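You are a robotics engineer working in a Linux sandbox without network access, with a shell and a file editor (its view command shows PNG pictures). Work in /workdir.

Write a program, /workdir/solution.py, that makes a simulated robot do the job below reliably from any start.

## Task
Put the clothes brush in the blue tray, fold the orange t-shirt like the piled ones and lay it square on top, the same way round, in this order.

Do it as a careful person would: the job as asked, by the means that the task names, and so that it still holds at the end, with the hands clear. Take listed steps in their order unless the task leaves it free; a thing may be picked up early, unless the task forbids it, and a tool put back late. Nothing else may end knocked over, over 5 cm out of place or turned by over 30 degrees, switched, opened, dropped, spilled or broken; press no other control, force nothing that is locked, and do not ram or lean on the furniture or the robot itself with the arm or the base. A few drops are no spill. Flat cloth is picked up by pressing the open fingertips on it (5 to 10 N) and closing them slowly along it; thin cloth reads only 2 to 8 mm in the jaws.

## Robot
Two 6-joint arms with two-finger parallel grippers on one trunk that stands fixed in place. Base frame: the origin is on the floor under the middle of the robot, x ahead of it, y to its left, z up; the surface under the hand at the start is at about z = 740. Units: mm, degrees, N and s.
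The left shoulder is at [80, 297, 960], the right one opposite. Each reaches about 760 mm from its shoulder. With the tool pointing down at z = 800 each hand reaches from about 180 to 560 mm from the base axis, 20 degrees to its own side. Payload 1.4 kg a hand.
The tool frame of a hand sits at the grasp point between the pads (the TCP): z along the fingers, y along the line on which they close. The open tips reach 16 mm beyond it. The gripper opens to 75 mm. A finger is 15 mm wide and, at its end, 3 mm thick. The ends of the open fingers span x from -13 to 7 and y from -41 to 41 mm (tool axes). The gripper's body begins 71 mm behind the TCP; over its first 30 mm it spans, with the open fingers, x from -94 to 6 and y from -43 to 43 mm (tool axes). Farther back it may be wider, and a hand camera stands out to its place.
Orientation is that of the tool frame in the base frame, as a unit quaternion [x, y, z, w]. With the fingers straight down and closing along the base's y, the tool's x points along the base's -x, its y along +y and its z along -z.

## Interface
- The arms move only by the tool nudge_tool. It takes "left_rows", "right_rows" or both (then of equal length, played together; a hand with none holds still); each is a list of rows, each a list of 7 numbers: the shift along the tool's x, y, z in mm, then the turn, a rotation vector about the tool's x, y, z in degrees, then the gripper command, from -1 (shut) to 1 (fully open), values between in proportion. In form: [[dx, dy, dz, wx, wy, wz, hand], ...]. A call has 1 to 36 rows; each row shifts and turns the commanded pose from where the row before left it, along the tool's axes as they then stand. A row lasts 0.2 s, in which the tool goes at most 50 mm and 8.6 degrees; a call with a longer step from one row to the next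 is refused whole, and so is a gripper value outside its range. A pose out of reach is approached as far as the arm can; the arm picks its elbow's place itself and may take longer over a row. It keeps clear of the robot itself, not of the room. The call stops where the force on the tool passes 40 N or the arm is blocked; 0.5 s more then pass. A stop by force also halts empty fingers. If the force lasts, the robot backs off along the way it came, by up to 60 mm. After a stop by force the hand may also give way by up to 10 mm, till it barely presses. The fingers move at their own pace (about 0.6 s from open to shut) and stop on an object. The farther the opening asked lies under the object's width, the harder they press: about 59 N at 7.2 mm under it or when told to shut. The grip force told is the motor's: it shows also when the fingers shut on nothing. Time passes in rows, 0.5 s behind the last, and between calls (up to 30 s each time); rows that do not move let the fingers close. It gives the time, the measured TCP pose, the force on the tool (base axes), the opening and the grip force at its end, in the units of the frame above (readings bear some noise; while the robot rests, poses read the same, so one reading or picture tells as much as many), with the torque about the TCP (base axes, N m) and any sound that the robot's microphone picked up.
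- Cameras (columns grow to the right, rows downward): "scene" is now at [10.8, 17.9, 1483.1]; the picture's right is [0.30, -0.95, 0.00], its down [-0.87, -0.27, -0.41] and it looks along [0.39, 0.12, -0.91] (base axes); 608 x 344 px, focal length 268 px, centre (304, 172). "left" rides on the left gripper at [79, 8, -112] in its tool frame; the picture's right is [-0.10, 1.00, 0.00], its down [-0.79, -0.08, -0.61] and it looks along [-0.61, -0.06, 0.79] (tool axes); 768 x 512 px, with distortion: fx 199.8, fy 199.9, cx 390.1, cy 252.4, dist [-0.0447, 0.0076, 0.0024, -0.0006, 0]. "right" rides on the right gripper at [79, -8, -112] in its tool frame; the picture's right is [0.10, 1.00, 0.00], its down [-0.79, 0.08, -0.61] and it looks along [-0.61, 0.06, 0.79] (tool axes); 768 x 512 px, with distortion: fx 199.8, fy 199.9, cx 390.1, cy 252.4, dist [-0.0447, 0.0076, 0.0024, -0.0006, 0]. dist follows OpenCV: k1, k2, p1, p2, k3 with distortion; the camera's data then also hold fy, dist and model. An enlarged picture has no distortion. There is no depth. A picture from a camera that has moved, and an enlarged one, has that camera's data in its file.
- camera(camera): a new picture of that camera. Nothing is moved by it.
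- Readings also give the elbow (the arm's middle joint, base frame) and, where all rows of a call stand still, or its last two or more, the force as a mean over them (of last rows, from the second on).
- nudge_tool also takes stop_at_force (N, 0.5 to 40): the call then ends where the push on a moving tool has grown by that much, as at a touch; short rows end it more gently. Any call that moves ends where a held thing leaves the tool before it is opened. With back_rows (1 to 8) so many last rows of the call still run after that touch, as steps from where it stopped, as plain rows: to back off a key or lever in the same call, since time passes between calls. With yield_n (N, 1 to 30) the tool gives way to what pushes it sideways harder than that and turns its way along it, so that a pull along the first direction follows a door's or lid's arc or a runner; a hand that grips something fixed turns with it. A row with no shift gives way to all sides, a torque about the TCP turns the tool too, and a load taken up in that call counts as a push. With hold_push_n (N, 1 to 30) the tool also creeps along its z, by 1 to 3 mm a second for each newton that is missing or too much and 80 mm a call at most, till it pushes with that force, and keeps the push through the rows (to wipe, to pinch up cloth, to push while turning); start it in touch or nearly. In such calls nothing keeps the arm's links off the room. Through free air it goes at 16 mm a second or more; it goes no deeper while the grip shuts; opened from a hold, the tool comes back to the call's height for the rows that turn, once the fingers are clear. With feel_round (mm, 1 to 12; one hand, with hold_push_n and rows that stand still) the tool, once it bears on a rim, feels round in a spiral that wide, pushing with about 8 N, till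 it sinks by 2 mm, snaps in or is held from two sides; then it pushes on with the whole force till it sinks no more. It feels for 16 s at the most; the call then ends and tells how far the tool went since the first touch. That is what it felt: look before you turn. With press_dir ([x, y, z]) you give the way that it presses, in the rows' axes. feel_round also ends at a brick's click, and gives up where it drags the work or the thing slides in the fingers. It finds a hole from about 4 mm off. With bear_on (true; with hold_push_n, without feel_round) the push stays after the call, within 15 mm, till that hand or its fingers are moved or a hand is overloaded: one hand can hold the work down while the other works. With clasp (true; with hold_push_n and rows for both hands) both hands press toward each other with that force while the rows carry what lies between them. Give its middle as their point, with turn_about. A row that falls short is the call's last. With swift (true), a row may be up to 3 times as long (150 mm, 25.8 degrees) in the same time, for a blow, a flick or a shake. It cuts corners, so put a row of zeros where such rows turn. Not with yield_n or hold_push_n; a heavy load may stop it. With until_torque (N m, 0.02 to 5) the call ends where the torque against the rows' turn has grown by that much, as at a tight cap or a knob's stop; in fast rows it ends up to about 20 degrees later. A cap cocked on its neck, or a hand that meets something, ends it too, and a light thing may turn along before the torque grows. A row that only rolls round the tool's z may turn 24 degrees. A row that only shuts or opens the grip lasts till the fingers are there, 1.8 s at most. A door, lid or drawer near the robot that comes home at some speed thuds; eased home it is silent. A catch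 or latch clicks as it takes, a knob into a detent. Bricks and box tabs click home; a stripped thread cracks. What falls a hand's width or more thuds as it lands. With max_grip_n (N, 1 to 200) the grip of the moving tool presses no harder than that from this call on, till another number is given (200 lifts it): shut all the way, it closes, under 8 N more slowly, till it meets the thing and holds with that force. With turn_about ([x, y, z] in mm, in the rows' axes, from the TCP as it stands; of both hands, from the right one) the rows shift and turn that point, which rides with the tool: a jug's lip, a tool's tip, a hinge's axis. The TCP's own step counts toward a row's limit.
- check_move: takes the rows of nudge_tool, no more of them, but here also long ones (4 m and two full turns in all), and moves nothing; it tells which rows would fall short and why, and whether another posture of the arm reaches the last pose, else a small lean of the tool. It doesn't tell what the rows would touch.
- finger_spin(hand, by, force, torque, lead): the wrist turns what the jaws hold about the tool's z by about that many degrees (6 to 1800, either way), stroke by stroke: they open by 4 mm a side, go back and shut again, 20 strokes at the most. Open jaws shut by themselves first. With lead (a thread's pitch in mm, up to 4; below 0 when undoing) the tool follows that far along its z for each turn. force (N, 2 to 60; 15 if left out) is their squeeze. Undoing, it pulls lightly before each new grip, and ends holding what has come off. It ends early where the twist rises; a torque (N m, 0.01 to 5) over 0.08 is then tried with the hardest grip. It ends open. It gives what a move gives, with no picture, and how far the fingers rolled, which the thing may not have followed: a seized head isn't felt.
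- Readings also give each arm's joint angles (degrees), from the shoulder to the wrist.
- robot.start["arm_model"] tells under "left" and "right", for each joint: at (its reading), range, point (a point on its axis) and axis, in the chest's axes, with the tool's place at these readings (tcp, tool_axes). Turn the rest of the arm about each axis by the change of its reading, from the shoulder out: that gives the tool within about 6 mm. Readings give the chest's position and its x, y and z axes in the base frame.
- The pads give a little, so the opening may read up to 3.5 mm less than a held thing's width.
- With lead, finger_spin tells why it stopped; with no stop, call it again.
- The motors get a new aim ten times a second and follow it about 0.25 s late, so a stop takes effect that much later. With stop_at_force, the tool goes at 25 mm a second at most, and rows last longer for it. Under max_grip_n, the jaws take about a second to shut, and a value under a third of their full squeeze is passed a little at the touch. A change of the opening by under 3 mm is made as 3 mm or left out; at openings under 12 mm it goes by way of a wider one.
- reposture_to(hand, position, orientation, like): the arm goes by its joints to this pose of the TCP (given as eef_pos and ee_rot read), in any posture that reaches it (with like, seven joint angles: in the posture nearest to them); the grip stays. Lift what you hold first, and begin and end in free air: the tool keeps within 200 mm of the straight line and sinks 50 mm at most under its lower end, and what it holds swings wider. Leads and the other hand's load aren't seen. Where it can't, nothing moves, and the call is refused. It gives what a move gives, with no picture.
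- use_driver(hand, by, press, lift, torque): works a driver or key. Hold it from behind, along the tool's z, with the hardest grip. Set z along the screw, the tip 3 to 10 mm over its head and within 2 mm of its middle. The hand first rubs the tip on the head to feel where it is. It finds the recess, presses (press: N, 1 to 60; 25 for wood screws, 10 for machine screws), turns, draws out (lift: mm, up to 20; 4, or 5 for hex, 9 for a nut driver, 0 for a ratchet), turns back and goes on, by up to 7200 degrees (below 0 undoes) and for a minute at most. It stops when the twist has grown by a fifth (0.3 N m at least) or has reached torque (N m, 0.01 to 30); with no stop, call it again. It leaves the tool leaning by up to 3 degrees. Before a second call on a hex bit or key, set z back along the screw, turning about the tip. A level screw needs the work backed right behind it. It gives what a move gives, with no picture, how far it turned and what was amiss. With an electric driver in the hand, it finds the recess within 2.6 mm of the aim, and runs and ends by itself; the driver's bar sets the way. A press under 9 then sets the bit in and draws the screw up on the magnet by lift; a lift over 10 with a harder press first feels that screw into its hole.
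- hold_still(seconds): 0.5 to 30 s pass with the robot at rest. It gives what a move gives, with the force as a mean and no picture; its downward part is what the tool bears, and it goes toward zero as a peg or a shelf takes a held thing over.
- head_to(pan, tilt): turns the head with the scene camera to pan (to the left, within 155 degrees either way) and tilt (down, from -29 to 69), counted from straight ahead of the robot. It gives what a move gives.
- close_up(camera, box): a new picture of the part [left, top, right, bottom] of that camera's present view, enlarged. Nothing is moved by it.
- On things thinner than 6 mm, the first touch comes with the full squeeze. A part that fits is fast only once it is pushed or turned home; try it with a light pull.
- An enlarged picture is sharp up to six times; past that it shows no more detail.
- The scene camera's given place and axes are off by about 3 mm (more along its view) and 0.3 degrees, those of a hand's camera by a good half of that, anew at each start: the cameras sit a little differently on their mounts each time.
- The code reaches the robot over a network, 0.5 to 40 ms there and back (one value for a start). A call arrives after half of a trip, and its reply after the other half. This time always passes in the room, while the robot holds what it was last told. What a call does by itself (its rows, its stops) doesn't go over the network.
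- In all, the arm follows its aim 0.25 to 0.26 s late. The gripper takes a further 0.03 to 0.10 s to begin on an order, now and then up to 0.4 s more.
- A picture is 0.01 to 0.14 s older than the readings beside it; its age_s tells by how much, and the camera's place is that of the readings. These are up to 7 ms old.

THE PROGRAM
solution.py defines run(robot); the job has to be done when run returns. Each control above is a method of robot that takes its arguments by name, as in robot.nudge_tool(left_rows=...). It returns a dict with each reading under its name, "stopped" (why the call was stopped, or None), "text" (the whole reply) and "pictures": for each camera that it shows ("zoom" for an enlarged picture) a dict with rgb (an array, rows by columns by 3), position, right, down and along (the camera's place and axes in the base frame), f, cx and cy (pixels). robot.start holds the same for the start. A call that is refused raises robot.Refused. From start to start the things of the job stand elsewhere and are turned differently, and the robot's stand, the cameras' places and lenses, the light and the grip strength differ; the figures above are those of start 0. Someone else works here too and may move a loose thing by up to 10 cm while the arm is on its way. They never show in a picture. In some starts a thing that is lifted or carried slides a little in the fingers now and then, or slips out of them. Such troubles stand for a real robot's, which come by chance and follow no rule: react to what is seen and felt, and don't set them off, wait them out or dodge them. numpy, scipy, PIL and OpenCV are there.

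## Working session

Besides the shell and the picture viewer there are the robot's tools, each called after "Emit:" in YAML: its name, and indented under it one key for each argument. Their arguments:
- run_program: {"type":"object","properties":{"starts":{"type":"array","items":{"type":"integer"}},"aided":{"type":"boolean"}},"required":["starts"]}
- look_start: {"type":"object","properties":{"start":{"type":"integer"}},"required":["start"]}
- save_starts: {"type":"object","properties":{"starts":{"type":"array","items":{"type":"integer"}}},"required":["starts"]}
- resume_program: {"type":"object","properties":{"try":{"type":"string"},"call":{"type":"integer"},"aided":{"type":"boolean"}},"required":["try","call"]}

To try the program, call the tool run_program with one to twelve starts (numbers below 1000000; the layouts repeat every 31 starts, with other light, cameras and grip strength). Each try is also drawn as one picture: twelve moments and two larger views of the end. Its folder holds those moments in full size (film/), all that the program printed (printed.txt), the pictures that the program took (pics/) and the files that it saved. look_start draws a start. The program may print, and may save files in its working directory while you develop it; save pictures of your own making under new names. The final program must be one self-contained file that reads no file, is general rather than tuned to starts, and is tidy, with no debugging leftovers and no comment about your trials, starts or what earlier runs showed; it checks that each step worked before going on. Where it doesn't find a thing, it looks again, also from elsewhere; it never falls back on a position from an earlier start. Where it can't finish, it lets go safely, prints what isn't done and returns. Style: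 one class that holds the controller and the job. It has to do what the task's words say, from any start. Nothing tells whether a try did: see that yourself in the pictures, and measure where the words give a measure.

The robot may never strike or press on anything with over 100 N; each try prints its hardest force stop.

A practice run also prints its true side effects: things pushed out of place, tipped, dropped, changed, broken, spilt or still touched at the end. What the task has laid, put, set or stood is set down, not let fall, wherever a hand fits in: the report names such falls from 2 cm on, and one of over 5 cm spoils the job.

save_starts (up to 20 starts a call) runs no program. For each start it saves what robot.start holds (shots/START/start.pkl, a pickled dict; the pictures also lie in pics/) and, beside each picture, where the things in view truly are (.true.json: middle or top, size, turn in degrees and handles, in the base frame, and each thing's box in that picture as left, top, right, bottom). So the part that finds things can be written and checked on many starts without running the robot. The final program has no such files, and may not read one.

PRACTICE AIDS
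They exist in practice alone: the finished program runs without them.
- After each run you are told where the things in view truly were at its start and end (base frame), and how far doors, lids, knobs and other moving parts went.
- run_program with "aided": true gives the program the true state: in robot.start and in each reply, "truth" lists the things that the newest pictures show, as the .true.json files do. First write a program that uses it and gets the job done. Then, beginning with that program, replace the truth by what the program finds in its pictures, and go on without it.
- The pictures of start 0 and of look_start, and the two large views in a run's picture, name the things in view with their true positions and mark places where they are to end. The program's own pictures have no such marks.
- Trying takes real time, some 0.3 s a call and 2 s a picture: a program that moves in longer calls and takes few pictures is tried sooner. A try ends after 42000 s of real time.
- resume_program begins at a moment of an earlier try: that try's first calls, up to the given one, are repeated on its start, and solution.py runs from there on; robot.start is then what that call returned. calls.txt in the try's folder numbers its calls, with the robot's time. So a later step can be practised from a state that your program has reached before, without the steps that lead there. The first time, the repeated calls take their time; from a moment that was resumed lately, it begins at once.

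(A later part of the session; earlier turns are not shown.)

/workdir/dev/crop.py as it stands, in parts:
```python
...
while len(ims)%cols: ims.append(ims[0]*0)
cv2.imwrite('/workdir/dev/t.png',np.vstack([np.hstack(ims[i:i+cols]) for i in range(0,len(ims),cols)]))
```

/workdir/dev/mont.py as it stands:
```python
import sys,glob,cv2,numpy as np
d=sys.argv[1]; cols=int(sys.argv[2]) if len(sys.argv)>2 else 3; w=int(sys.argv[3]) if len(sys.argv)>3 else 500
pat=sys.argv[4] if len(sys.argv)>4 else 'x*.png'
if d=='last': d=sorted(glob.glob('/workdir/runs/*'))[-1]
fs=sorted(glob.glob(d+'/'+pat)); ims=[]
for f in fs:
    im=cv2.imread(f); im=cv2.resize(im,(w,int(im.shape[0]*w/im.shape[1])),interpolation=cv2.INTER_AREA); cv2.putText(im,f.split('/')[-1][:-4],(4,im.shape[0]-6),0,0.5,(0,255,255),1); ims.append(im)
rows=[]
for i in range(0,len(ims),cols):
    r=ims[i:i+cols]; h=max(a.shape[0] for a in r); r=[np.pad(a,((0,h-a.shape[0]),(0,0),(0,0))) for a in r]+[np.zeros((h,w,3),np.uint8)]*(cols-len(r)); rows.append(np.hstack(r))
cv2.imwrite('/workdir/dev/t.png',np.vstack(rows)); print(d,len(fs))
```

Emit:
run_program:
  starts: [465,477,481,468,471,489]

```text
start 465: the program ran to its end; ended at 104 s after 43 calls; force stops 0; side effects: none; picture: runs/019_start465/film.png
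truly, at the start (base frame, mm): clothes brush middle [325.0, -70.0, 757.0], turned 168.0 degrees; tee tray top [603.0, -215.0, 744.0], turned -129.0 degrees; orange t-shirt middle [454.0, 240.0, 742.0], its own corners (two of the hem, then the upper outer ends) [[204.0, 45.0, 742.0], [185.0, 409.0, 743.0], [567.0, 521.0, 743.0], [595.0, -27.0, 743.0]], the middle of its top edge [678.0, 252.0, 742.0], 100% lying open; folded club shirt middle [323.0, -282.0, 771.0], turned -86.0 degrees; folded club shirt middle [324.0, -288.0, 750.0], turned -89.0 degrees; blue tray middle [603.0, -215.0, 751.0], turned -129.0 degrees
truly, at the end (base frame, mm): clothes brush middle [595.0, -217.0, 761.0], turned -128.0 degrees; tee tray top [603.0, -215.0, 744.0], turned -129.0 degrees; orange t-shirt middle [484.0, 198.0, 746.0], its own corners (two of the hem, then the upper outer ends) [[213.0, 84.0, 742.0], [254.0, 247.0, 762.0], [617.0, 207.0, 761.0], [589.0, -37.0, 741.0]], the middle of its top edge [703.0, 229.0, 742.0], 71% lying open; paper tape roll middle [224.0, 560.0, 752.0], turned -90.0 degrees; remote middle [249.0, -620.0, 749.0], turned -10.0 degrees; preamp middle [389.0, -630.0, 751.0], turned -98.0 degrees; mailer left inner wall middle [306.0, -741.0, 741.0], turned to 0.0 degrees (shut 90.0, open 0.0); mailer left wall top middle [306.0, -775.0, 741.0], turned to 0.0 degrees (shut 90.0, open 0.0); mailer left outer wall middle [306.0, -810.0, 741.0], turned to -0.0 degrees (shut 90.0, open 0.0); folded club shirt middle [323.0, -282.0, 771.0], turned -86.0 degrees; folded club shirt middle [324.0, -288.0, 750.0], turned -89.0 degrees; mailer left front ear middle [217.0, -819.0, 741.0], turned to -0.0 degrees (shut 90.0, open 0.0); mailer left back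 ear middle [395.0, -819.0, 741.0], turned to 0.0 degrees (shut 90.0, open 0.0); badge carton middle [614.0, -420.0, 770.0], turned -90.0 degrees; mailer left lid wing middle [486.0, -830.0, 741.0], turned to 0.0 degrees (shut 90.0, open 0.0); mailer middle [306.0, -940.0, 741.0], turned -90.0 degrees
truly, parts that move: mailer left inner wall turns from 90 (shut) to 0 (open) degrees: 0 at the start, 0 to 0 on the way, 0 at the end; mailer left wall top turns from 90 (shut) to 0 (open) degrees: 0 at the start, 0 to 0 on the way, 0 at the end; mailer left outer wall turns from 90 (shut) to 0 (open) degrees: -0 at the start, -0 to -0 on the way, -0 at the end; mailer left front ear turns from 90 (shut) to 0 (open) degrees: -0 at the start, -0 to -0 on the way, -0 at the end; mailer left back ear turns from 90 (shut) to 0 (open) degrees: 0 at the start, 0 to 0 on the way, 0 at the end; mailer left lid wing turns from 90 (shut) to 0 (open) degrees: 0 at the start, 0 to 0 on the way, 0 at the end
Not done: fold the t-shirt; lay the t-shirt on the pile (the t-shirt does not slide into reach).

start 477: the program ran to its end; ended at 175 s after 67 calls; force stops 0; side effects: none; picture: runs/019_start477/film.png
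truly, at the start (base frame, mm): clothes brush middle [362.0, -49.0, 757.0], turned 12.0 degrees; tee tray top [700.0, -182.0, 744.0], turned -103.0 degrees; orange t-shirt middle [554.0, 290.0, 742.0], its own corners (two of the hem, then the upper outer ends) [[304.0, 95.0, 742.0], [285.0, 459.0, 743.0], [667.0, 571.0, 743.0], [695.0, 23.0, 743.0]], the middle of its top edge [778.0, 302.0, 742.0], 100% lying open; folded club shirt middle [419.0, -221.0, 771.0], turned -87.0 degrees; folded club shirt middle [419.0, -227.0, 750.0], turned -89.0 degrees; paper tape roll middle [324.0, 610.0, 752.0], turned -90.0 degrees; blue tray middle [700.0, -182.0, 751.0], turned -103.0 degrees
truly, at the end (base frame, mm): clothes brush middle [693.0, -161.0, 761.0], turned -105.0 degrees; tee tray top [694.0, -183.0, 744.0], turned -102.0 degrees; orange t-shirt middle [550.0, 73.0, 751.0], its own corners (two of the hem, then the upper outer ends) [[580.0, 68.0, 771.0], [380.0, 46.0, 751.0], [615.0, 28.0, 756.0], [653.0, 72.0, 768.0]], the middle of its top edge [737.0, 64.0, 742.0], 38% lying open; remote middle [349.0, -570.0, 749.0], turned -10.0 degrees; paper tape roll middle [324.0, 610.0, 752.0], turned -90.0 degrees; mailer left inner wall middle [406.0, -691.0, 741.0], turned to 0.0 degrees (shut 90.0, open 0.0); preamp middle [489.0, -580.0, 751.0], turned -98.0 degrees; mailer left wall top middle [406.0, -725.0, 741.0], turned to 0.0 degrees (shut 90.0, open 0.0); mailer left front ear middle [317.0, -769.0, 741.0], turned to -0.0 degrees (shut 90.0, open 0.0); mailer left outer wall middle [406.0, -760.0, 741.0], turned to -0.0 degrees (shut 90.0, open 0.0); mailer left back ear middle [495.0, -769.0, 741.0], turned to 0.0 degrees (shut 90.0, open 0.0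); folded club shirt middle [419.0, -221.0, 771.0], turned -87.0 degrees; folded club shirt middle [419.0, -227.0, 750.0], turned -89.0 degrees; mailer front wall middle [316.0, -890.0, 741.0], turned to 0.0 degrees (shut 90.0, open 0.0); mailer middle [406.0, -890.0, 741.0], turned -90.0 degrees; mailer left lid wing middle [586.0, -780.0, 741.0], turned to 0.0 degrees (shut 90.0, open 0.0)
truly, parts that move: mailer left inner wall turns from 90 (shut) to 0 (open) degrees: 0 at the start, 0 to 0 on the way, 0 at the end; mailer left wall top turns from 90 (shut) to 0 (open) degrees: 0 at the start, 0 to 0 on the way, 0 at the end; mailer left outer wall turns from 90 (shut) to 0 (open) degrees: -0 at the start, -0 to -0 on the way, -0 at the end; mailer left back ear turns from 90 (shut) to 0 (open) degrees: 0 at the start, 0 to 0 on the way, 0 at the end; mailer left lid wing turns from 90 (shut) to 0 (open) degrees: 0 at the start, 0 to 0 on the way, 0 at the end; mailer back wall turns from 90 (shut) to 0 (open) degrees: -0 at the start, -0 to -0 on the way, -0 at the end; mailer left front ear turns from 90 (shut) to 0 (open) degrees: -0 at the start, -0 to -0 on the way, -0 at the end; mailer front wall turns from 90 (shut) to 0 (open) degrees: 0 at the start, 0 to 0 on the way, 0 at the end
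Not done: fold the t-shirt; lay the t-shirt on the pile (the t-shirt does not slide into reach).

start 481: the program ran to its end; ended at 223 s after 82 calls; force stops 0; side effects: none; picture: runs/019_start481/film.png
truly, at the start (base frame, mm): clothes brush middle [456.0, -222.0, 757.0], turned -4.0 degrees; tee tray top [609.0, -375.0, 744.0], turned -94.0 degrees; orange t-shirt middle [494.0, 74.0, 742.0], its own corners (two of the hem, then the upper outer ends) [[246.0, -124.0, 742.0], [223.0, 240.0, 743.0], [604.0, 356.0, 743.0], [638.0, -192.0, 743.0]], the middle of its top edge [718.0, 88.0, 742.0], 100% lying open; folded club shirt middle [366.0, -425.0, 771.0], turned -89.0 degrees; folded club shirt middle [364.0, -433.0, 750.0], turned -91.0 degrees; blue tray middle [609.0, -375.0, 751.0], turned -94.0 degrees; paper tape roll middle [274.0, 410.0, 752.0], turned -90.0 degrees
truly, at the end (base frame, mm): clothes brush middle [610.0, -369.0, 761.0], turned 93.0 degrees; tee tray top [609.0, -375.0, 744.0], turned -94.0 degrees; orange t-shirt middle [382.0, 43.0, 751.0], its own corners (two of the hem, then the upper outer ends) [[237.0, 45.0, 743.0], [263.0, -44.0, 742.0], [381.0, 70.0, 749.0], [370.0, 14.0, 749.0]], the middle of its top edge [279.0, 7.0, 742.0], 29% lying open; folded club shirt middle [366.0, -425.0, 771.0], turned -89.0 degrees; folded club shirt middle [364.0, -433.0, 750.0], turned -91.0 degrees; paper tape roll middle [274.0, 410.0, 752.0], turned -90.0 degrees; remote middle [299.0, -770.0, 749.0], turned -10.0 degrees; preamp middle [439.0, -780.0, 751.0], turned -98.0 degrees; mailer left inner wall middle [356.0, -891.0, 741.0], turned to 0.0 degrees (shut 90.0, open 0.0); badge carton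 middle [664.0, -570.0, 770.0], turned -90.0 degrees; blue tray middle [609.0, -375.0, 751.0], turned -94.0 degrees; mailer left wall top middle [356.0, -925.0, 741.0], turned to 0.0 degrees (shut 90.0, open 0.0)
truly, parts that move: mailer left inner wall turns from 90 (shut) to 0 (open) degrees: 0 at the start, 0 to 0 on the way, 0 at the end; mailer left wall top turns from 90 (shut) to 0 (open) degrees: 0 at the start, 0 to 0 on the way, 0 at the end
Not done: lay the t-shirt on the pile (the folded t-shirt does not turn round).

start 468: the program ran to its end; ended at 105 s after 43 calls; force stops 0; side effects: none; picture: runs/019_start468/film.png
truly, at the start (base frame, mm): clothes brush middle [233.0, -166.0, 757.0], turned 8.0 degrees; tee tray top [600.0, -259.0, 744.0], turned -84.0 degrees; orange t-shirt middle [454.0, 140.0, 742.0], its own corners (two of the hem, then the upper outer ends) [[204.0, -55.0, 742.0], [185.0, 309.0, 743.0], [567.0, 421.0, 743.0], [595.0, -127.0, 743.0]], the middle of its top edge [678.0, 152.0, 742.0], 100% lying open; folded club shirt middle [322.0, -346.0, 771.0], turned -84.0 degrees; folded club shirt middle [325.0, -350.0, 750.0], turned -87.0 degrees; blue tray middle [600.0, -259.0, 751.0], turned -84.0 degrees; paper tape roll middle [224.0, 460.0, 752.0], turned -90.0 degrees
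truly, at the end (base frame, mm): clothes brush middle [598.0, -272.0, 761.0], turned 96.0 degrees; tee tray top [600.0, -259.0, 744.0], turned -84.0 degrees; orange t-shirt middle [492.0, 196.0, 745.0], its own corners (two of the hem, then the upper outer ends) [[229.0, 66.0, 742.0], [265.0, 235.0, 759.0], [607.0, 197.0, 771.0], [590.0, -53.0, 741.0]], the middle of its top edge [709.0, 212.0, 742.0], 76% lying open; paper tape roll middle [224.0, 460.0, 752.0], turned -90.0 degrees; folded club shirt middle [322.0, -346.0, 771.0], turned -84.0 degrees; remote middle [249.0, -720.0, 749.0], turned -10.0 degrees; folded club shirt middle [325.0, -350.0, 750.0], turned -87.0 degrees; preamp middle [389.0, -730.0, 751.0], turned -98.0 degrees; badge carton middle [614.0, -520.0, 770.0], turned -90.0 degrees; mailer left inner wall middle [306.0, -841.0, 741.0], turned to 0.0 degrees (shut 90.0, open 0.0); mailer left wall top middle [306.0, -875.0, 741.0], turned to 0.0 degrees (shut 90.0, open 0.0); mailer left outer wall middle [306.0, -910.0, 741.0], turned to -0.0 degrees (shut 90.0, open 0.0); mailer left back ear middle [395.0, -919.0, 741.0], turned to 0.0 degrees (shut 90.0, open 0.0); mailer left front ear middle [217.0, -919.0, 741.0], turned to -0.0 degrees (shut 90.0, open 0.0)
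truly, parts that move: mailer left inner wall turns from 90 (shut) to 0 (open) degrees: 0 at the start, 0 to 0 on the way, 0 at the end; mailer left wall top turns from 90 (shut) to 0 (open) degrees: 0 at the start, 0 to 0 on the way, 0 at the end; mailer left outer wall turns from 90 (shut) to 0 (open) degrees: -0 at the start, -0 to -0 on the way, -0 at the end; mailer left back ear turns from 90 (shut) to 0 (open) degrees: 0 at the start, 0 to 0 on the way, 0 at the end; mailer left front ear turns from 90 (shut) to 0 (open) degrees: -0 at the start, -0 to -0 on the way, -0 at the end
Not done: fold the t-shirt; lay the t-shirt on the pile (the t-shirt does not slide into reach).

start 471: the program ran to its end; ended at 256 s after 92 calls; force stops 0; side effects: none; picture: runs/019_start471/film.png
truly, at the start (base frame, mm): clothes brush middle [371.0, -78.0, 757.0], turned -11.0 degrees; tee tray top [705.0, -185.0, 744.0], turned -68.0 degrees; orange t-shirt middle [504.0, 240.0, 742.0], its own corners (two of the hem, then the upper outer ends) [[254.0, 45.0, 742.0], [235.0, 409.0, 743.0], [617.0, 521.0, 743.0], [645.0, -27.0, 743.0]], the middle of its top edge [728.0, 252.0, 742.0], 100% lying open; folded club shirt middle [364.0, -304.0, 771.0], turned -89.0 degrees; folded club shirt middle [361.0, -312.0, 750.0], turned -91.0 degrees; paper tape roll middle [274.0, 560.0, 752.0], turned -90.0 degrees
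truly, at the end (base frame, mm): clothes brush middle [702.0, -185.0, 761.0], turned 117.0 degrees; tee tray top [703.0, -185.0, 744.0], turned -68.0 degrees; orange t-shirt middle [352.0, 74.0, 750.0], its own corners (two of the hem, then the upper outer ends) [[239.0, -45.0, 742.0], [324.0, -95.0, 746.0], [324.0, 85.0, 751.0], [370.0, 88.0, 750.0]], the middle of its top edge [329.0, -17.0, 742.0], 32% lying open; paper tape roll middle [274.0, 560.0, 752.0], turned -90.0 degrees; remote middle [299.0, -620.0, 749.0], turned -10.0 degrees; preamp middle [439.0, -630.0, 751.0], turned -98.0 degrees; mailer left inner wall middle [356.0, -741.0, 741.0], turned to 0.0 degrees (shut 90.0, open 0.0); mailer left wall top middle [356.0, -775.0, 741.0], turned to 0.0 degrees (shut 90.0, open 0.0); folded club shirt middle [364.0, -304.0, 771.0], turned -89.0 degrees; folded club shirt middle [361.0, -312.0, 750.0], turned -91.0 degrees; mailer left outer wall middle [356.0, -810.0, 741.0], turned to -0.0 degrees (shut 90.0, open 0.0); mailer left front ear middle [267.0, -819.0, 741.0], turned to -0.0 degrees (shut 90.0, open 0.0); mailer left back ear middle [445.0, -819.0, 741.0], turned to 0.0 degrees (shut 90.0, open 0.0); mailer left lid wing middle [536.0, -830.0, 741.0], turned to 0.0 degrees (shut 90.0, open 0.0); badge carton middle [664.0, -420.0, 770.0], turned -90.0 degrees; mailer front wall middle [266.0, -940.0, 741.0], turned to 0.0 degrees (shut 90.0, open 0.0)
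truly, parts that move: mailer left inner wall turns from 90 (shut) to 0 (open) degrees: 0 at the start, 0 to 0 on the way, 0 at the end; mailer left wall top turns from 90 (shut) to 0 (open) degrees: 0 at the start, 0 to 0 on the way, 0 at the end; mailer left outer wall turns from 90 (shut) to 0 (open) degrees: -0 at the start, -0 to -0 on the way, -0 at the end; mailer left back ear turns from 90 (shut) to 0 (open) degrees: 0 at the start, 0 to 0 on the way, 0 at the end; mailer left lid wing turns from 90 (shut) to 0 (open) degrees: 0 at the start, 0 to 0 on the way, 0 at the end; mailer left front ear turns from 90 (shut) to 0 (open) degrees: -0 at the start, -0 to -0 on the way, -0 at the end; mailer front wall turns from 90 (shut) to 0 (open) degrees: 0 at the start, 0 to 0 on the way, 0 at the end
Not done: lay the t-shirt on the pile (the folded t-shirt does not turn round).

start 489: the program ran to its end; ended at 293 s after 105 calls; force stops 0; side effects: none; picture: runs/019_start489/film.png
truly, at the start (base frame, mm): clothes brush middle [405.0, 44.0, 757.0], turned 11.0 degrees; tee tray top [627.0, -124.0, 744.0], turned -91.0 degrees; orange t-shirt middle [504.0, 290.0, 742.0], its own corners (two of the hem, then the upper outer ends) [[254.0, 95.0, 742.0], [235.0, 459.0, 743.0], [617.0, 571.0, 743.0], [645.0, 23.0, 743.0]], the middle of its top edge [728.0, 302.0, 742.0], 100% lying open; folded club shirt middle [366.0, -231.0, 771.0], turned -87.0 degrees; folded club shirt middle [366.0, -238.0, 750.0], turned -90.0 degrees; blue tray middle [627.0, -124.0, 751.0], turned -91.0 degrees; paper tape roll middle [274.0, 610.0, 752.0], turned -90.0 degrees
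truly, at the end (base frame, mm): clothes brush middle [615.0, -122.0, 761.0], turned -93.0 degrees; tee tray top [622.0, -125.0, 744.0], turned -91.0 degrees; orange t-shirt middle [556.0, 88.0, 753.0], its own corners (two of the hem, then the upper outer ends) [[566.0, 85.0, 768.0], [488.0, 36.0, 796.0], [601.0, 76.0, 755.0], [625.0, 103.0, 773.0]], the middle of its top edge [726.0, 105.0, 742.0], 36% lying open; remote middle [299.0, -570.0, 749.0], turned -10.0 degrees; paper tape roll middle [274.0, 610.0, 752.0], turned -90.0 degrees; preamp middle [439.0, -580.0, 751.0], turned -98.0 degrees; mailer left inner wall middle [356.0, -691.0, 741.0], turned to 0.0 degrees (shut 90.0, open 0.0); mailer left wall top middle [356.0, -725.0, 741.0], turned to 0.0 degrees (shut 90.0, open 0.0); mailer left outer wall middle [356.0, -760.0, 741.0], turned to -0.0 degrees (shut 90.0, open 0.0); mailer left front ear middle [267.0, -769.0, 741.0], turned to -0.0 degrees (shut 90.0, open 0.0); mailer left back ear middle [445.0, -769.0, 741.0], turned to 0.0 degrees (shut 90.0, open 0.0); folded club shirt middle [366.0, -231.0, 771.0], turned -87.0 degrees; folded club shirt middle [366.0, -238.0, 750.0], turned -90.0 degrees; mailer left lid wing middle [536.0, -780.0, 741.0], turned to 0.0 degrees (shut 90.0, open 0.0); mailer middle [356.0, -890.0, 741.0], turned -90.0 degrees; mailer front wall middle [266.0, -890.0, 741.0], turned to 0.0 degrees (shut 90.0, open 0.0)
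truly, parts that move: mailer left inner wall turns from 90 (shut) to 0 (open) degrees: 0 at the start, 0 to 0 on the way, 0 at the end; mailer left wall top turns from 90 (shut) to 0 (open) degrees: 0 at the start, 0 to 0 on the way, 0 at the end; mailer left outer wall turns from 90 (shut) to 0 (open) degrees: -0 at the start, -0 to -0 on the way, -0 at the end; mailer left front ear turns from 90 (shut) to 0 (open) degrees: -0 at the start, -0 to -0 on the way, -0 at the end; mailer left back ear turns from 90 (shut) to 0 (open) degrees: 0 at the start, 0 to 0 on the way, 0 at the end; mailer left lid wing turns from 90 (shut) to 0 (open) degrees: 0 at the start, 0 to 0 on the way, 0 at the end; mailer back wall turns from 90 (shut) to 0 (open) degrees: -0 at the start, -0 to -0 on the way, -0 at the end; mailer front wall turns from 90 (shut) to 0 (open) degrees: 0 at the start, 0 to 0 on the way, 0 at the end
Not done: fold the t-shirt; lay the t-shirt on the pile (the t-shirt does not slide into reach).
```

```bash
cd /workdir; for s in 465 477 481 468 471 489; do echo == $s; grep -h -E '!|^shirt|SETB|package|collar|REPO' runs/019_start$s/log.txt | cut -c1-170; done; cat > dev/row.py <<'E'
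import sys,glob,cv2,numpy as np,os
# row.py run starts pattern x0 x1 y0 y1 scale [cols]: the maps (x 170..800, y -560..560) of each start, one row a start
run,starts,pat=sys.argv[1],sys.argv[2],sys.argv[3].split(','); x0,x1,y0,y1=map(int,sys.argv[4:8]); sc=float(sys.argv[8]); cols=int(sys.argv[9]) if len(sys.argv)>9 else 0
ds=sorted(glob.glob(f'/workdir/runs/{run}_start*')) if starts=='all' else [d for s in starts.split(',') for r in run.split(',') for d in glob.glob(f'/workdir/runs/{r}_start{s}')]
rows=[]; H,W=int((x1-x0)*sc),int((y1-y0)*sc)
for d in ds:
    r=[]
    fs=[]
    for p in pat:
        last=p.endswith('$'); g=sorted(glob.glob(f'{d}/x*{p.rstrip("$")}*.png')); fs+=g[-1:] if last else g
    for f in sorted(set(fs)):
        im=cv2.imread(f)
        if im.shape[:2]==(630,1120): im=im[800-x1:800-x0,560-y1:560-y0]
        im=np.clip(im*(205/np.percentile(im,92)),0,255).astype(np.uint8)
        k=min(H/im.shape[0],W/im.shape[1]); im=cv2.resize(im,(min(W,round(im.shape[1]*k)),min(H,round(im.shape[0]*k))),interpolation=cv2.INTER_AREA); im=np.pad(im,((0,H-im.shape[0]),(0,W-im.shape[1]),(0,0)))
        cv2.putText(im,os.path.basename(d).replace('_start',':')+' '+os.path.basename(f)[1:9],(3,12),0,0.42,(0,0,0),1); r.append(im)
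    rows.append(r)
if cols: a=[i for r in rows for i in r]; rows=[a[i:i+cols] for i in range(0,len(a),cols)]
n=max(map(len,rows)); cv2.imwrite('/workdir/dev/t.png',np.vstack([np.hstack(r+[np.zeros((H,W,3),np.uint8)]*(n-len(r))) for r in rows]))
E
python3 dev/row.py 019 465,468,477,489 fold_side,move_sh,half 170 800 -120 450 0.3
```

```text
== 465
shirt [195. 242.] 1.9 L [114, 117, 123, 126, 139, 234, 226, 172, 116] R [180, 180, 180, 180, 180, 238, 273, 210, 140]
shirt [191. 238.] 3.2 L [111, 116, 116, 109, 107, 105, 107, 103, 99] R [178, 179, 180, 181, 181, 238, 274, 213, 140]
shirt [225. 263.] -3.1 L [85, 96, 104, 97, 99, 102, 108, 104, 100] R [177, 180, 182, 181, 180, 237, 273, 206, 138]
shirt [229. 263.] -3.6 L [64, 76, 86, 84, 92, 99, 105, 104, 99] R [177, 182, 181, 179, 178, 236, 272, 206, 135]
shirt [232. 264.] -4.1 L [32, 48, 63, 73, 86, 96, 104, 103, 100] R [177, 182, 180, 179, 177, 234, 271, 204, 137]
== 477
shirt [291. 293.] 1.5 L [103, 104, 107, 118, 131, 232, 222, 168, 113] R [183, 184, 183, 182, 182, 238, 274, 211, 140]
shirt [289. 293.] 1.9 L [102, 105, 108, 111, 109, 109, 101, 100, 99] R [184, 184, 183, 183, 183, 239, 274, 212, 142]
shirt [273. 247.] -1.9 L [101, 105, 109, 114, 110, 108, 101, 100, 94] R [155, 152, 150, 148, 143, 185, 208, 168, 44]
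shirt [270. 250.] -2.5 L [100, 104, 108, 113, 109, 108, 102, 102, 101] R [134, 129, 133, 139, 140, 188, 216, 163, 56]
shirt [270. 250.] -2.4 L [101, 104, 108, 113, 110, 108, 102, 102, 100] R [132, 143, 121, 100, 94, 85, 80, 73, 66]
package [584. 247.] 1.8 [393. 205.] fill 0.716
shirt [289. 239.] -0.4 L [0, 0, 77, 104, 110, 111, 104, 103, 102] R [0, 0, 0, 13, 93, 87, 81, 74, 68]
package [556.  85.] -5.7 [408. 207.] fill 0.715
shirt [269. 111.] -6.8 L [0, 0, 83, 105, 111, 111, 105, 103, 101] R [0, 0, 7, 15, 94, 89, 82, 73, 65]
package [552.  84.] -3.6 [414. 206.] fill 0.727
shirt [267. 105.] -6.1 L [0, 0, 83, 105, 110, 112, 106, 102, 101] R [0, 0, 18, 20, 94, 90, 81, 73, 65]
package [546.  78.] 0.0 [424. 204.] fill 0.737
shirt [265.  82.] -2.9 L [0, 26, 84, 103, 109, 112, 106, 103, 101] R [0, 18, 9, 29, 93, 88, 82, 73, 67]
== 481
shirt [228.  66.] 3.1 L [91, 99, 106, 125, 138, 234, 225, 169, 113] R [180, 180, 179, 179, 180, 238, 272, 204, 128]
shirt [226.  65.] 3.9 L [91, 100, 106, 106, 105, 105, 107, 107, 102] R [180, 180, 179, 180, 180, 237, 270, 201, 118]
shirt [243. 230.] -3.6 L [91, 101, 108, 110, 107, 108, 109, 107, 105] R [182, 183, 182, 183, 181, 240, 272, 197, 114]
shirt [233. 226.] -3.3 L [90, 99, 107, 109, 110, 110, 109, 105, 103] R [107, 112, 127, 149, 163, 243, 244, 176, 108]
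shirt [230. 229.] -4.9 L [88, 100, 109, 112, 112, 111, 108, 104, 100] R [110, 114, 116, 113, 107, 108, 117, 115, 105]
shirt [245.  79.] 0.3 L [90, 100, 108, 110, 110, 109, 108, 105, 102] R [104, 108, 113, 111, 110, 109, 114, 113, 108]
56 [136.3/417] lay_hem_on_collar  | l [268 154 980] z[ 0.15 -0.26 -0.95] F[1 0 0] w3.5 | r [269  -8 976] z[ 0.14  0.41 -0.9 ] F[ 0 -1 -3] w4.5
collar expected 355 used 337
58 [140.6/452] lay_hem_on_collar  | l [582 153 768] z[ 0.17 -0.25 -0.95] F[-8  1  1] w3.5 | r [587  -4 771] z[ 0.19  0.43 -0.88] F[-11  -4   2] w4.5
package [508.  77.] 0.5 [248. 225.] fill 0.885
package [373.  43.] 80.0 [248. 232.] fill 0.866
package [361.  42.] 20.1 [248. 225.] fill 0.889
package [369.  36.] 15.3 [251. 224.] fill 0.89
package [370.  36.] 15.0 [250. 224.] fill 0.891
package [370.  36.] 14.9 [250. 224.] fill 0.89
package [370.  36.] 14.8 [251. 224.] fill 0.89
== 468
shirt [187. 137.] 2.6 L [101, 104, 107, 114, 132, 232, 226, 175, 128] R [183, 183, 182, 182, 182, 238, 274, 222, 156]
shirt [184. 135.] 3.3 L [102, 106, 108, 111, 110, 113, 115, 117, 111] R [182, 182, 182, 183, 183, 238, 274, 226, 161]
shirt [229. 261.] -5.3 L [94, 101, 108, 112, 111, 114, 117, 117, 112] R [180, 183, 185, 186, 184, 239, 276, 223, 157]
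shirt [229. 259.] -5.2 L [60, 75, 89, 103, 109, 113, 117, 118, 112] R [0, 187, 184, 184, 183, 239, 277, 221, 159]
shirt [229. 259.] -5.1 L [42, 61, 79, 95, 107, 113, 117, 119, 113] R [181, 187, 184, 183, 183, 238, 276, 222, 157]
== 471
shirt [243. 238.] 1.1 L [88, 92, 96, 112, 173, 237, 211, 159, 107] R [180, 180, 181, 180, 180, 238, 273, 207, 136]
shirt [242. 237.] 1.7 L [89, 92, 94, 97, 97, 99, 97, 101, 102] R [180, 181, 181, 181, 180, 237, 272, 206, 130]
shirt [236. 234.] 1.8 L [88, 92, 94, 96, 99, 100, 98, 100, 100] R [110, 113, 116, 127, 146, 234, 238, 176, 117]
shirt [235. 235.] 1.1 L [87, 92, 95, 98, 99, 101, 98, 97, 95] R [111, 114, 117, 116, 115, 114, 116, 109, 104]
shirt [250.  83.] -1.6 L [88, 93, 96, 97, 99, 100, 99, 102, 104] R [111, 114, 118, 118, 117, 114, 114, 106, 99]
SETBACK lay_hem_on_collar the pinch missed the cloth
SETBACK lay_hem_on_collar the pinch missed the cloth
66 [167.5/566] lay_hem_on_collar  | l [266 152 980] z[ 0.15 -0.27 -0.95] F[ 1  1 -3] w3.6 | r [261  -9 978] z[ 0.15  0.4  -0.9 ] F[ 1 -1 -3] w3.1
collar expected 358 used 358
68 [171.9/601] lay_hem_on_collar  | l [604 142 771] z[ 0.16 -0.26 -0.95] F[-11   0   1] w3.6 | r [597 -20 770] z[ 0.2   0.42 -0.89] F[-10  -4   1] w3.1
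package [523.  64.] -2.2 [271. 225.] fill 0.887
package [378.  42.] 76.1 [269. 229.] fill 0.898
package [380.  39.] 47.9 [271. 224.] fill 0.896
package [345.  44.] 65.0 [271. 226.] fill 0.902
package [345.  46.] 64.9 [271. 225.] fill 0.902
package [345.  46.] 65.0 [271. 225.] fill 0.904
package [345.  47.] 65.2 [271. 224.] fill 0.906
== 489
SETBACK move_brush it has been moved
SETBACK move_brush it has been moved
SETBACK move_brush it has been moved
shirt [234. 288.] 1.7 L [101, 103, 106, 111, 125, 233, 209, 159, 106] R [180, 180, 180, 180, 179, 238, 273, 204, 129]
shirt [233. 287.] 2.2 L [101, 104, 106, 108, 107, 109, 105, 109, 107] R [180, 180, 180, 180, 180, 238, 273, 205, 128]
shirt [233. 230.] 0.6 L [103, 105, 106, 107, 106, 108, 108, 110, 109] R [168, 165, 161, 158, 152, 201, 232, 171, 78]
shirt [243. 274.] -6.3 L [64, 71, 81, 86, 94, 103, 110, 115, 75] R [170, 164, 159, 157, 151, 210, 243, 175, 73]
shirt [248. 303.] -12.3 L [34, 49, 66, 78, 93, 105, 119, 126, 14] R [159, 156, 144, 150, 151, 212, 243, 175, 72]
shirt [246. 304.] -12.6 L [33, 48, 66, 78, 93, 106, 120, 127, 13] R [142, 133, 131, 141, 148, 215, 247, 170, 79]
shirt [246. 316.] -14.6 L [18, 37, 57, 72, 90, 105, 122, 127, 12] R [133, 131, 124, 138, 147, 215, 248, 172, 80]
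shirt [245. 317.] -15.0 L [17, 37, 57, 73, 91, 106, 120, 127, 0] R [130, 132, 117, 113, 106, 100, 100, 96, 83]
package [584. 232.] 8.2 [306. 224.] fill 0.834
shirt [275. 248.] -2.3 L [0, 0, 0, 72, 92, 108, 120, 127, 0] R [0, 0, 0, 64, 109, 99, 102, 96, 78]
package [568.  94.] 3.6 [309. 222.] fill 0.851
shirt [261. 141.] -7.8 L [0, 0, 0, 75, 93, 107, 119, 126, 9] R [0, 0, 0, 69, 116, 100, 102, 96, 87]
package [568.  94.] 3.1 [310. 222.] fill 0.852
shirt [261. 141.] -7.8 L [0, 0, 0, 75, 94, 107, 119, 127, 10] R [0, 0, 0, 71, 117, 100, 101, 95, 87]
package [566.  93.] 3.1 [311. 221.] fill 0.857
shirt [259. 141.] -8.0 L [0, 0, 0, 76, 94, 107, 120, 127, 14] R [0, 0, 0, 74, 119, 101, 101, 95, 87]Traceback (most recent call last):
  File "/workdir/dev/row.py", line 19, in <module>
    n=max(map(len,rows)); cv2.imwrite('/workdir/dev/t.png',np.vstack([np.hstack(r+[np.zeros((H,W,3),np.uint8)]*(n-len(r))) for r in rows]))
                                                                      ~~~~~~~~~^^^^^^^^^^^^^^^^^^^^^^^^^^^^^^^^^^^^^^^^^^^
    return _nx.concatenate(arrs, 1, dtype=dtype, casting=casting)
           ~~~~~~~~~~~~~~~^^^^^^^^^^^^^^^^^^^^^^^^^^^^^^^^^^^^^^^
ValueError: need at least one array to concatenate
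```

View /workdir/dev/t.png

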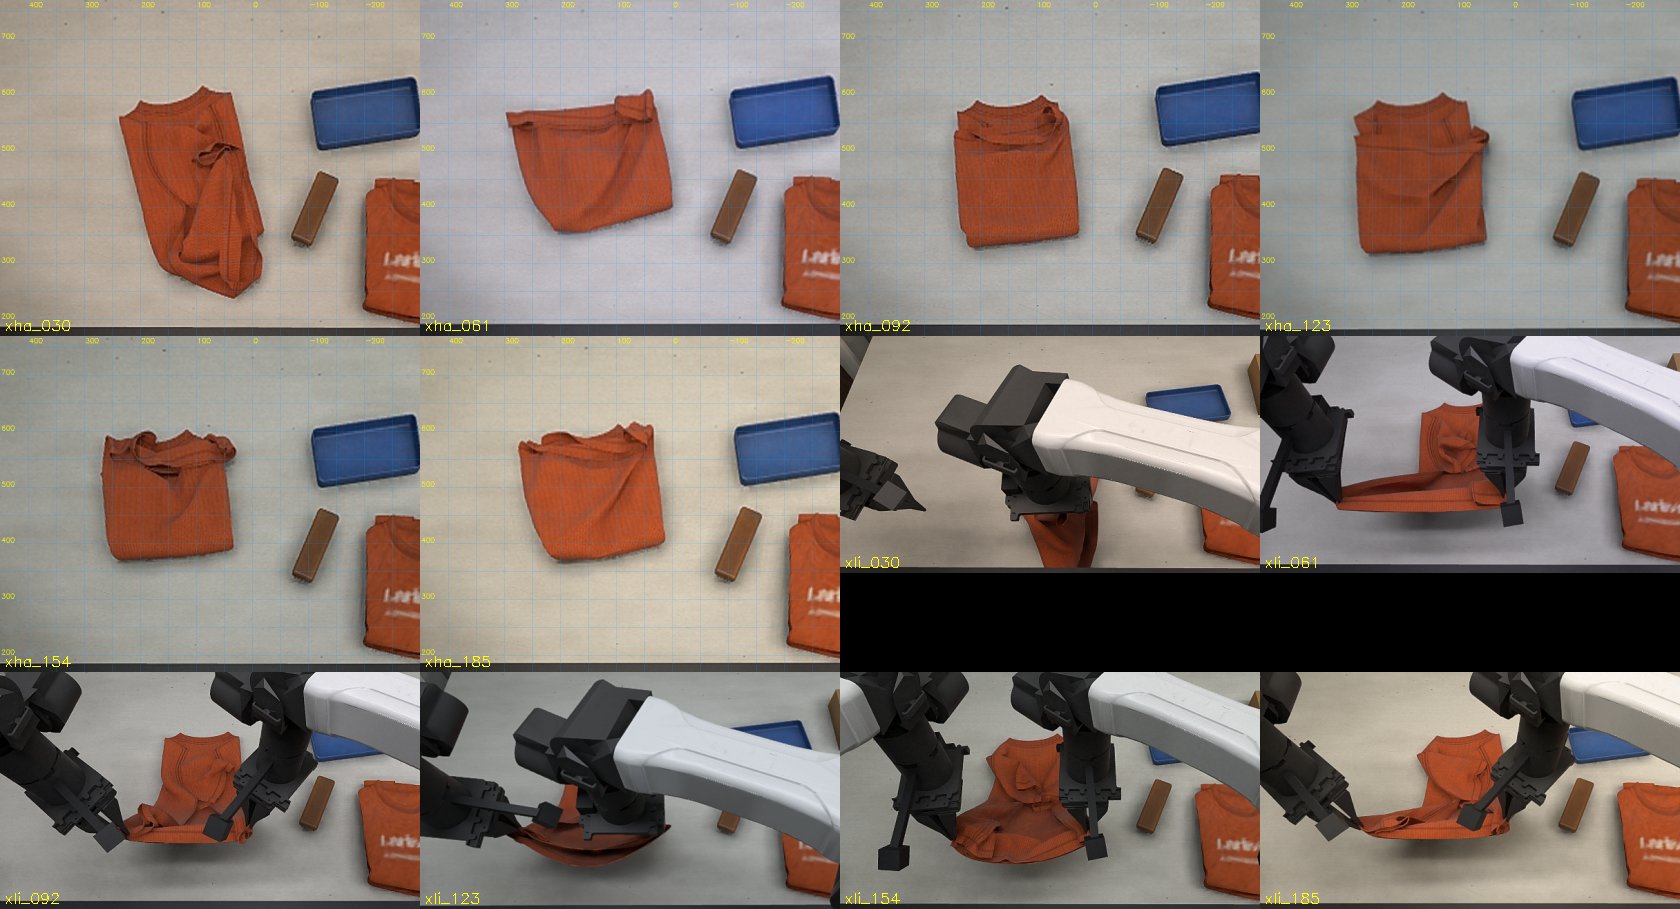

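```bash
cd /workdir; ls runs/019_start465 runs/019_start481 runs/019_start489 | tr '\n' ' '; python3 dev/row.py 019 465,468,477,489 follow 170 800 -120 450 0.3 10
```

```text
runs/019_start465: c02_move_brush.png c03_move_brush.png c06_pinch.png c08_pinch.png calls.txt film film.png log.txt mark_flat.pkl pics printed.txt solution.py x01_stow_brush.png x04_stow_brush.png x05_measure_shirt.png x07_follow_shirt.png x09_follow_shirt.png x10_follow_shirt.png x11_follow_shirt.png x12_follow_shirt.png x13_pile.png  runs/019_start481: c02_move_brush.png c03_move_brush.png c06_pinch.png c08_pinch.png c11_pinch.png c13_pinch.png c16_pinch.png calls.txt film film.png log.txt mark_flat.pkl mark_half.pkl mark_strip.pkl pics printed.txt solution.py x01_stow_brush.png x04_stow_brush.png x05_measure_shirt.png x07_follow_shirt.png x09_follow_shirt.png x10_follow_shirt.png x12_follow_shirt.png x14_follow_shirt.png x15_follow_shirt.png x17_collar_reach.png x18_fold_in_half.png x19_turn_round.png x20_turn_round.png x21_turn_round.png x22_turn_round.png x23_turn_round.png x24_turn_round.png x25_pile.png  runs/019_start489: c02_move_brush.png c04_move_brush.png c06_move_brush.png c07_move_brush.png c09_move_brush.png c12_pinch.png c14_pinch.png c17_pinch.png c19_pinch.png c21_pinch.png c23_pinch.png c25_pinch.png c27_pinch.png calls.txt film film.png log.txt mark_flat.pkl pics printed.txt solution.py x01_stow_brush.png x03_stow_brush.png x05_stow_brush.png x08_stow_brush.png x10_stow_brush.png x11_measure_shirt.png x13_follow_shirt.png x15_follow_shirt.png x16_follow_shirt.png x18_follow_shirt.png x20_follow_shirt.png x22_follow_shirt.png x24_follow_shirt.png x26_follow_shirt.png x28_follow_shirt.png x29_follow_shirt.png x30_follow_shirt.png x31_follow_shirt.png x32_pile.png 
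```

View /workdir/dev/t.png

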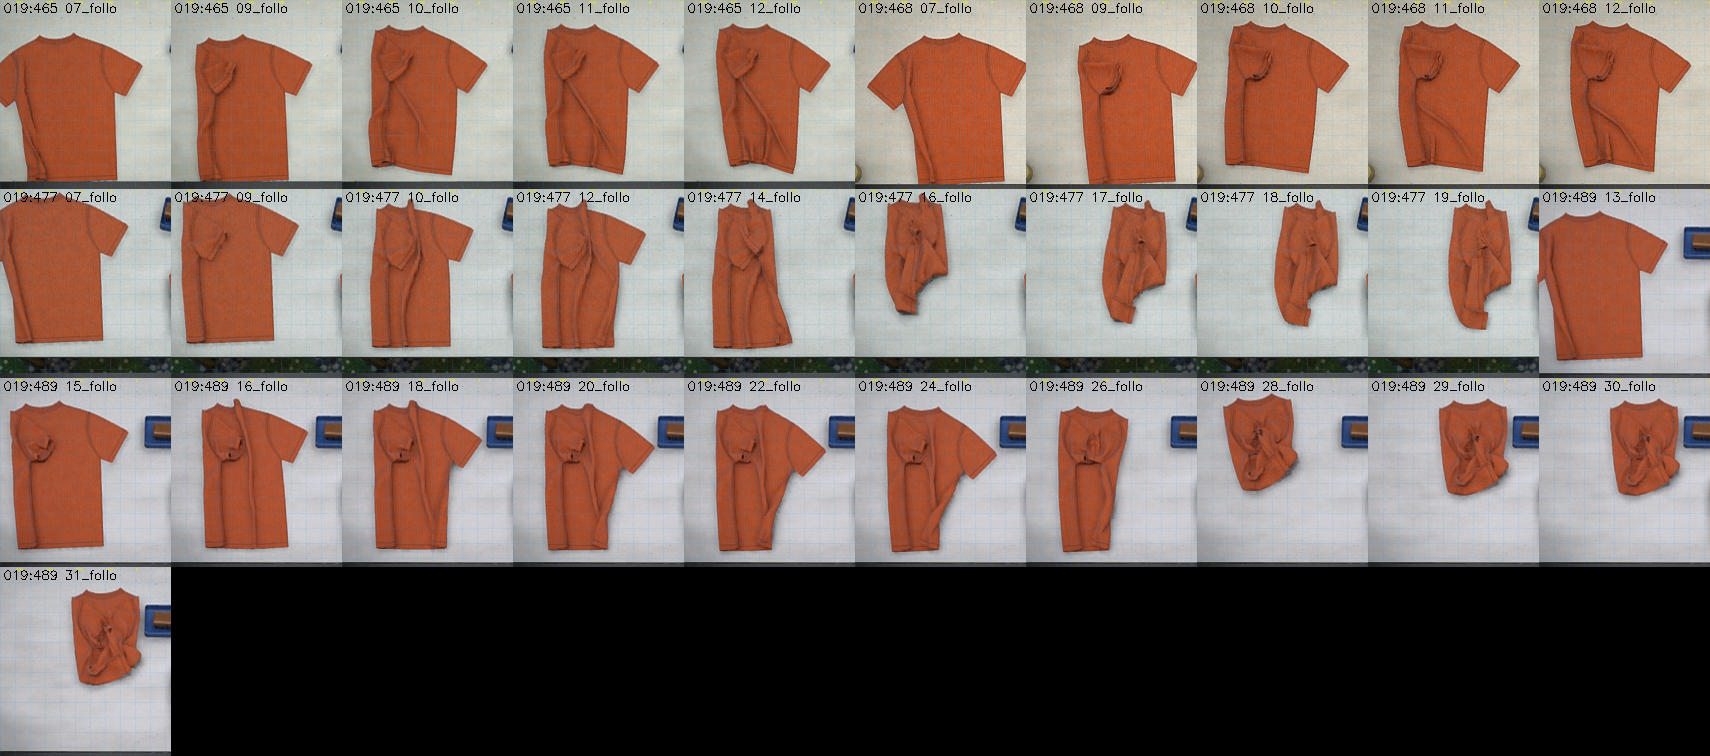

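```bash
cd /workdir; grep -E 'things|SETB|brush' runs/019_start489/log.txt | cut -c1-190 | head -14; grep -B2 SETB runs/019_start471/log.txt | cut -c1-190; grep -h things runs/019_start{471,465,481}/log.txt | cut -c1-190 | awk 'NR%2==1'; python3 dev/row.py 019 481,471 'follow$,collar,in_half,turn_round$' 200 760 -160 330 0.7 6; cp dev/t.png dev/u.png; rm -f dev/tmp/*; for f in runs/019_start489/c0*.png; do cp $f dev/tmp/x$(basename $f); done; python3 dev/mont.py dev/tmp 3 560
```

```text
things {'brush': ([640.0, 677.0], np.float64(0.0), [143.0, 44.0]), 'tray': ([614.0, -122.0], np.float64(89.2), [182.0, 103.0]), 'pile': ([353.0, -233.0], np.float64(3.6), [242.0, 206.0])}
5 [13.1/9] move_brush  | r [568 274 893] z[ 0.47  0.83 -0.3 ] F[-8 -9  1] w74.9
6 [14.4/10] move_brush  | r [460 366 887] z[ 0.31  0.93 -0.18] F[2 2 0] w74.9
SETBACK move_brush it has been moved
things {'brush': ([642.0, 676.0], np.float64(0.0), [129.0, 45.0]), 'tray': ([614.0, -122.0], np.float64(89.2), [182.0, 103.0]), 'pile': ([353.0, -233.0], np.float64(3.7), [242.0, 206.0])}
11 [31.8/19] move_brush  | r [567 273 893] z[ 0.47  0.83 -0.3 ] F[-5 -5  1] w74.9
12 [33.1/20] move_brush  | r [466 365 890] z[ 0.31  0.93 -0.18] F[ -6 -10   3] w74.9
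SETBACK move_brush it has been moved
things {'brush': ([400.0, 46.0], np.float64(11.3), [126.0, 38.0]), 'tray': ([614.0, -122.0], np.float64(89.3), [182.0, 103.0]), 'pile': ([353.0, -233.0], np.float64(3.6), [242.0, 206.0])}
17 [47.6/27] move_brush  | r [400  42 822] z[ 0.01  0.02 -1.  ] F[-1 -1  1] w74.9
19 [49.5/29] move_brush  | r [404  48 753] z[ 0.02  0.02 -1.  ] F[ 1 -1  1] w74.9
20 [51.0/30] move_brush  | r [403  47 750] z[ 0.01  0.02 -1.  ] F[3 3 2] w39.1
21 [52.6/32] move_brush  | r [402  44 845] z[ 0.03  0.03 -1.  ] F[-4 -3 -1] w39.1
22 [56.1/35] move_brush  | r [ 617 -118  840] z[ 0.23  0.05 -0.97] F[4 1 0] w39.1
51 [117.1/372] pinch  | l [263 153 741] z[-0.01 -0.26 -0.97] F[0 1 7] w0.0 | r [265  -9 746] z[ 0.01  0.43 -0.9 ] F[ 0 -1  9] w2.5
52 [119.3/386] release  | l [262 167 841] z[-0.02 -0.26 -0.96] F[ 0  0 -3] w25.0 | r [261 -39 834] z[-0.    0.4  -0.92] F[-1  0 -3] w25.4
SETBACK lay_hem_on_collar the pinch missed the cloth
--
58 [144.7/489] pinch  | l [260 152 741] z[-0.02 -0.26 -0.96] F[0 2 4] w0.0 | r [261  -7 745] z[ 0.03  0.43 -0.9 ] F[ 0 -2  9] w2.1
59 [146.9/502] release  | l [258 166 841] z[-0.02 -0.26 -0.96] F[-1 -1 -3] w25.2 | r [254 -38 834] z[ 0.01  0.4  -0.91] F[-1  1 -2] w25.2
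SETBACK lay_hem_on_collar the pinch missed the cloth
things {'brush': ([377.0, -79.0], np.float64(-11.5), [126.0, 39.0]), 'tray': ([701.0, -186.0], np.float64(-68.6), [190.0, 105.0]), 'pile': ([359.0, -307.0], np.float64(1.4), [244.0, 208.0])}
things {'brush': ([334.0, -67.0], np.float64(-12.0), [125.0, 39.0]), 'tray': ([607.0, -209.0], np.float64(51.2), [185.0, 104.0]), 'pile': ([325.0, -281.0], np.float64(4.1), [242.0, 208.0])}
things {'brush': ([459.0, -223.0], np.float64(-3.2), [127.0, 40.0]), 'tray': ([605.0, -373.0], np.float64(86.6), [188.0, 105.0]), 'pile': ([362.0, -429.0], np.float64(1.4), [243.0, 210.0])}
dev/tmp 5
```

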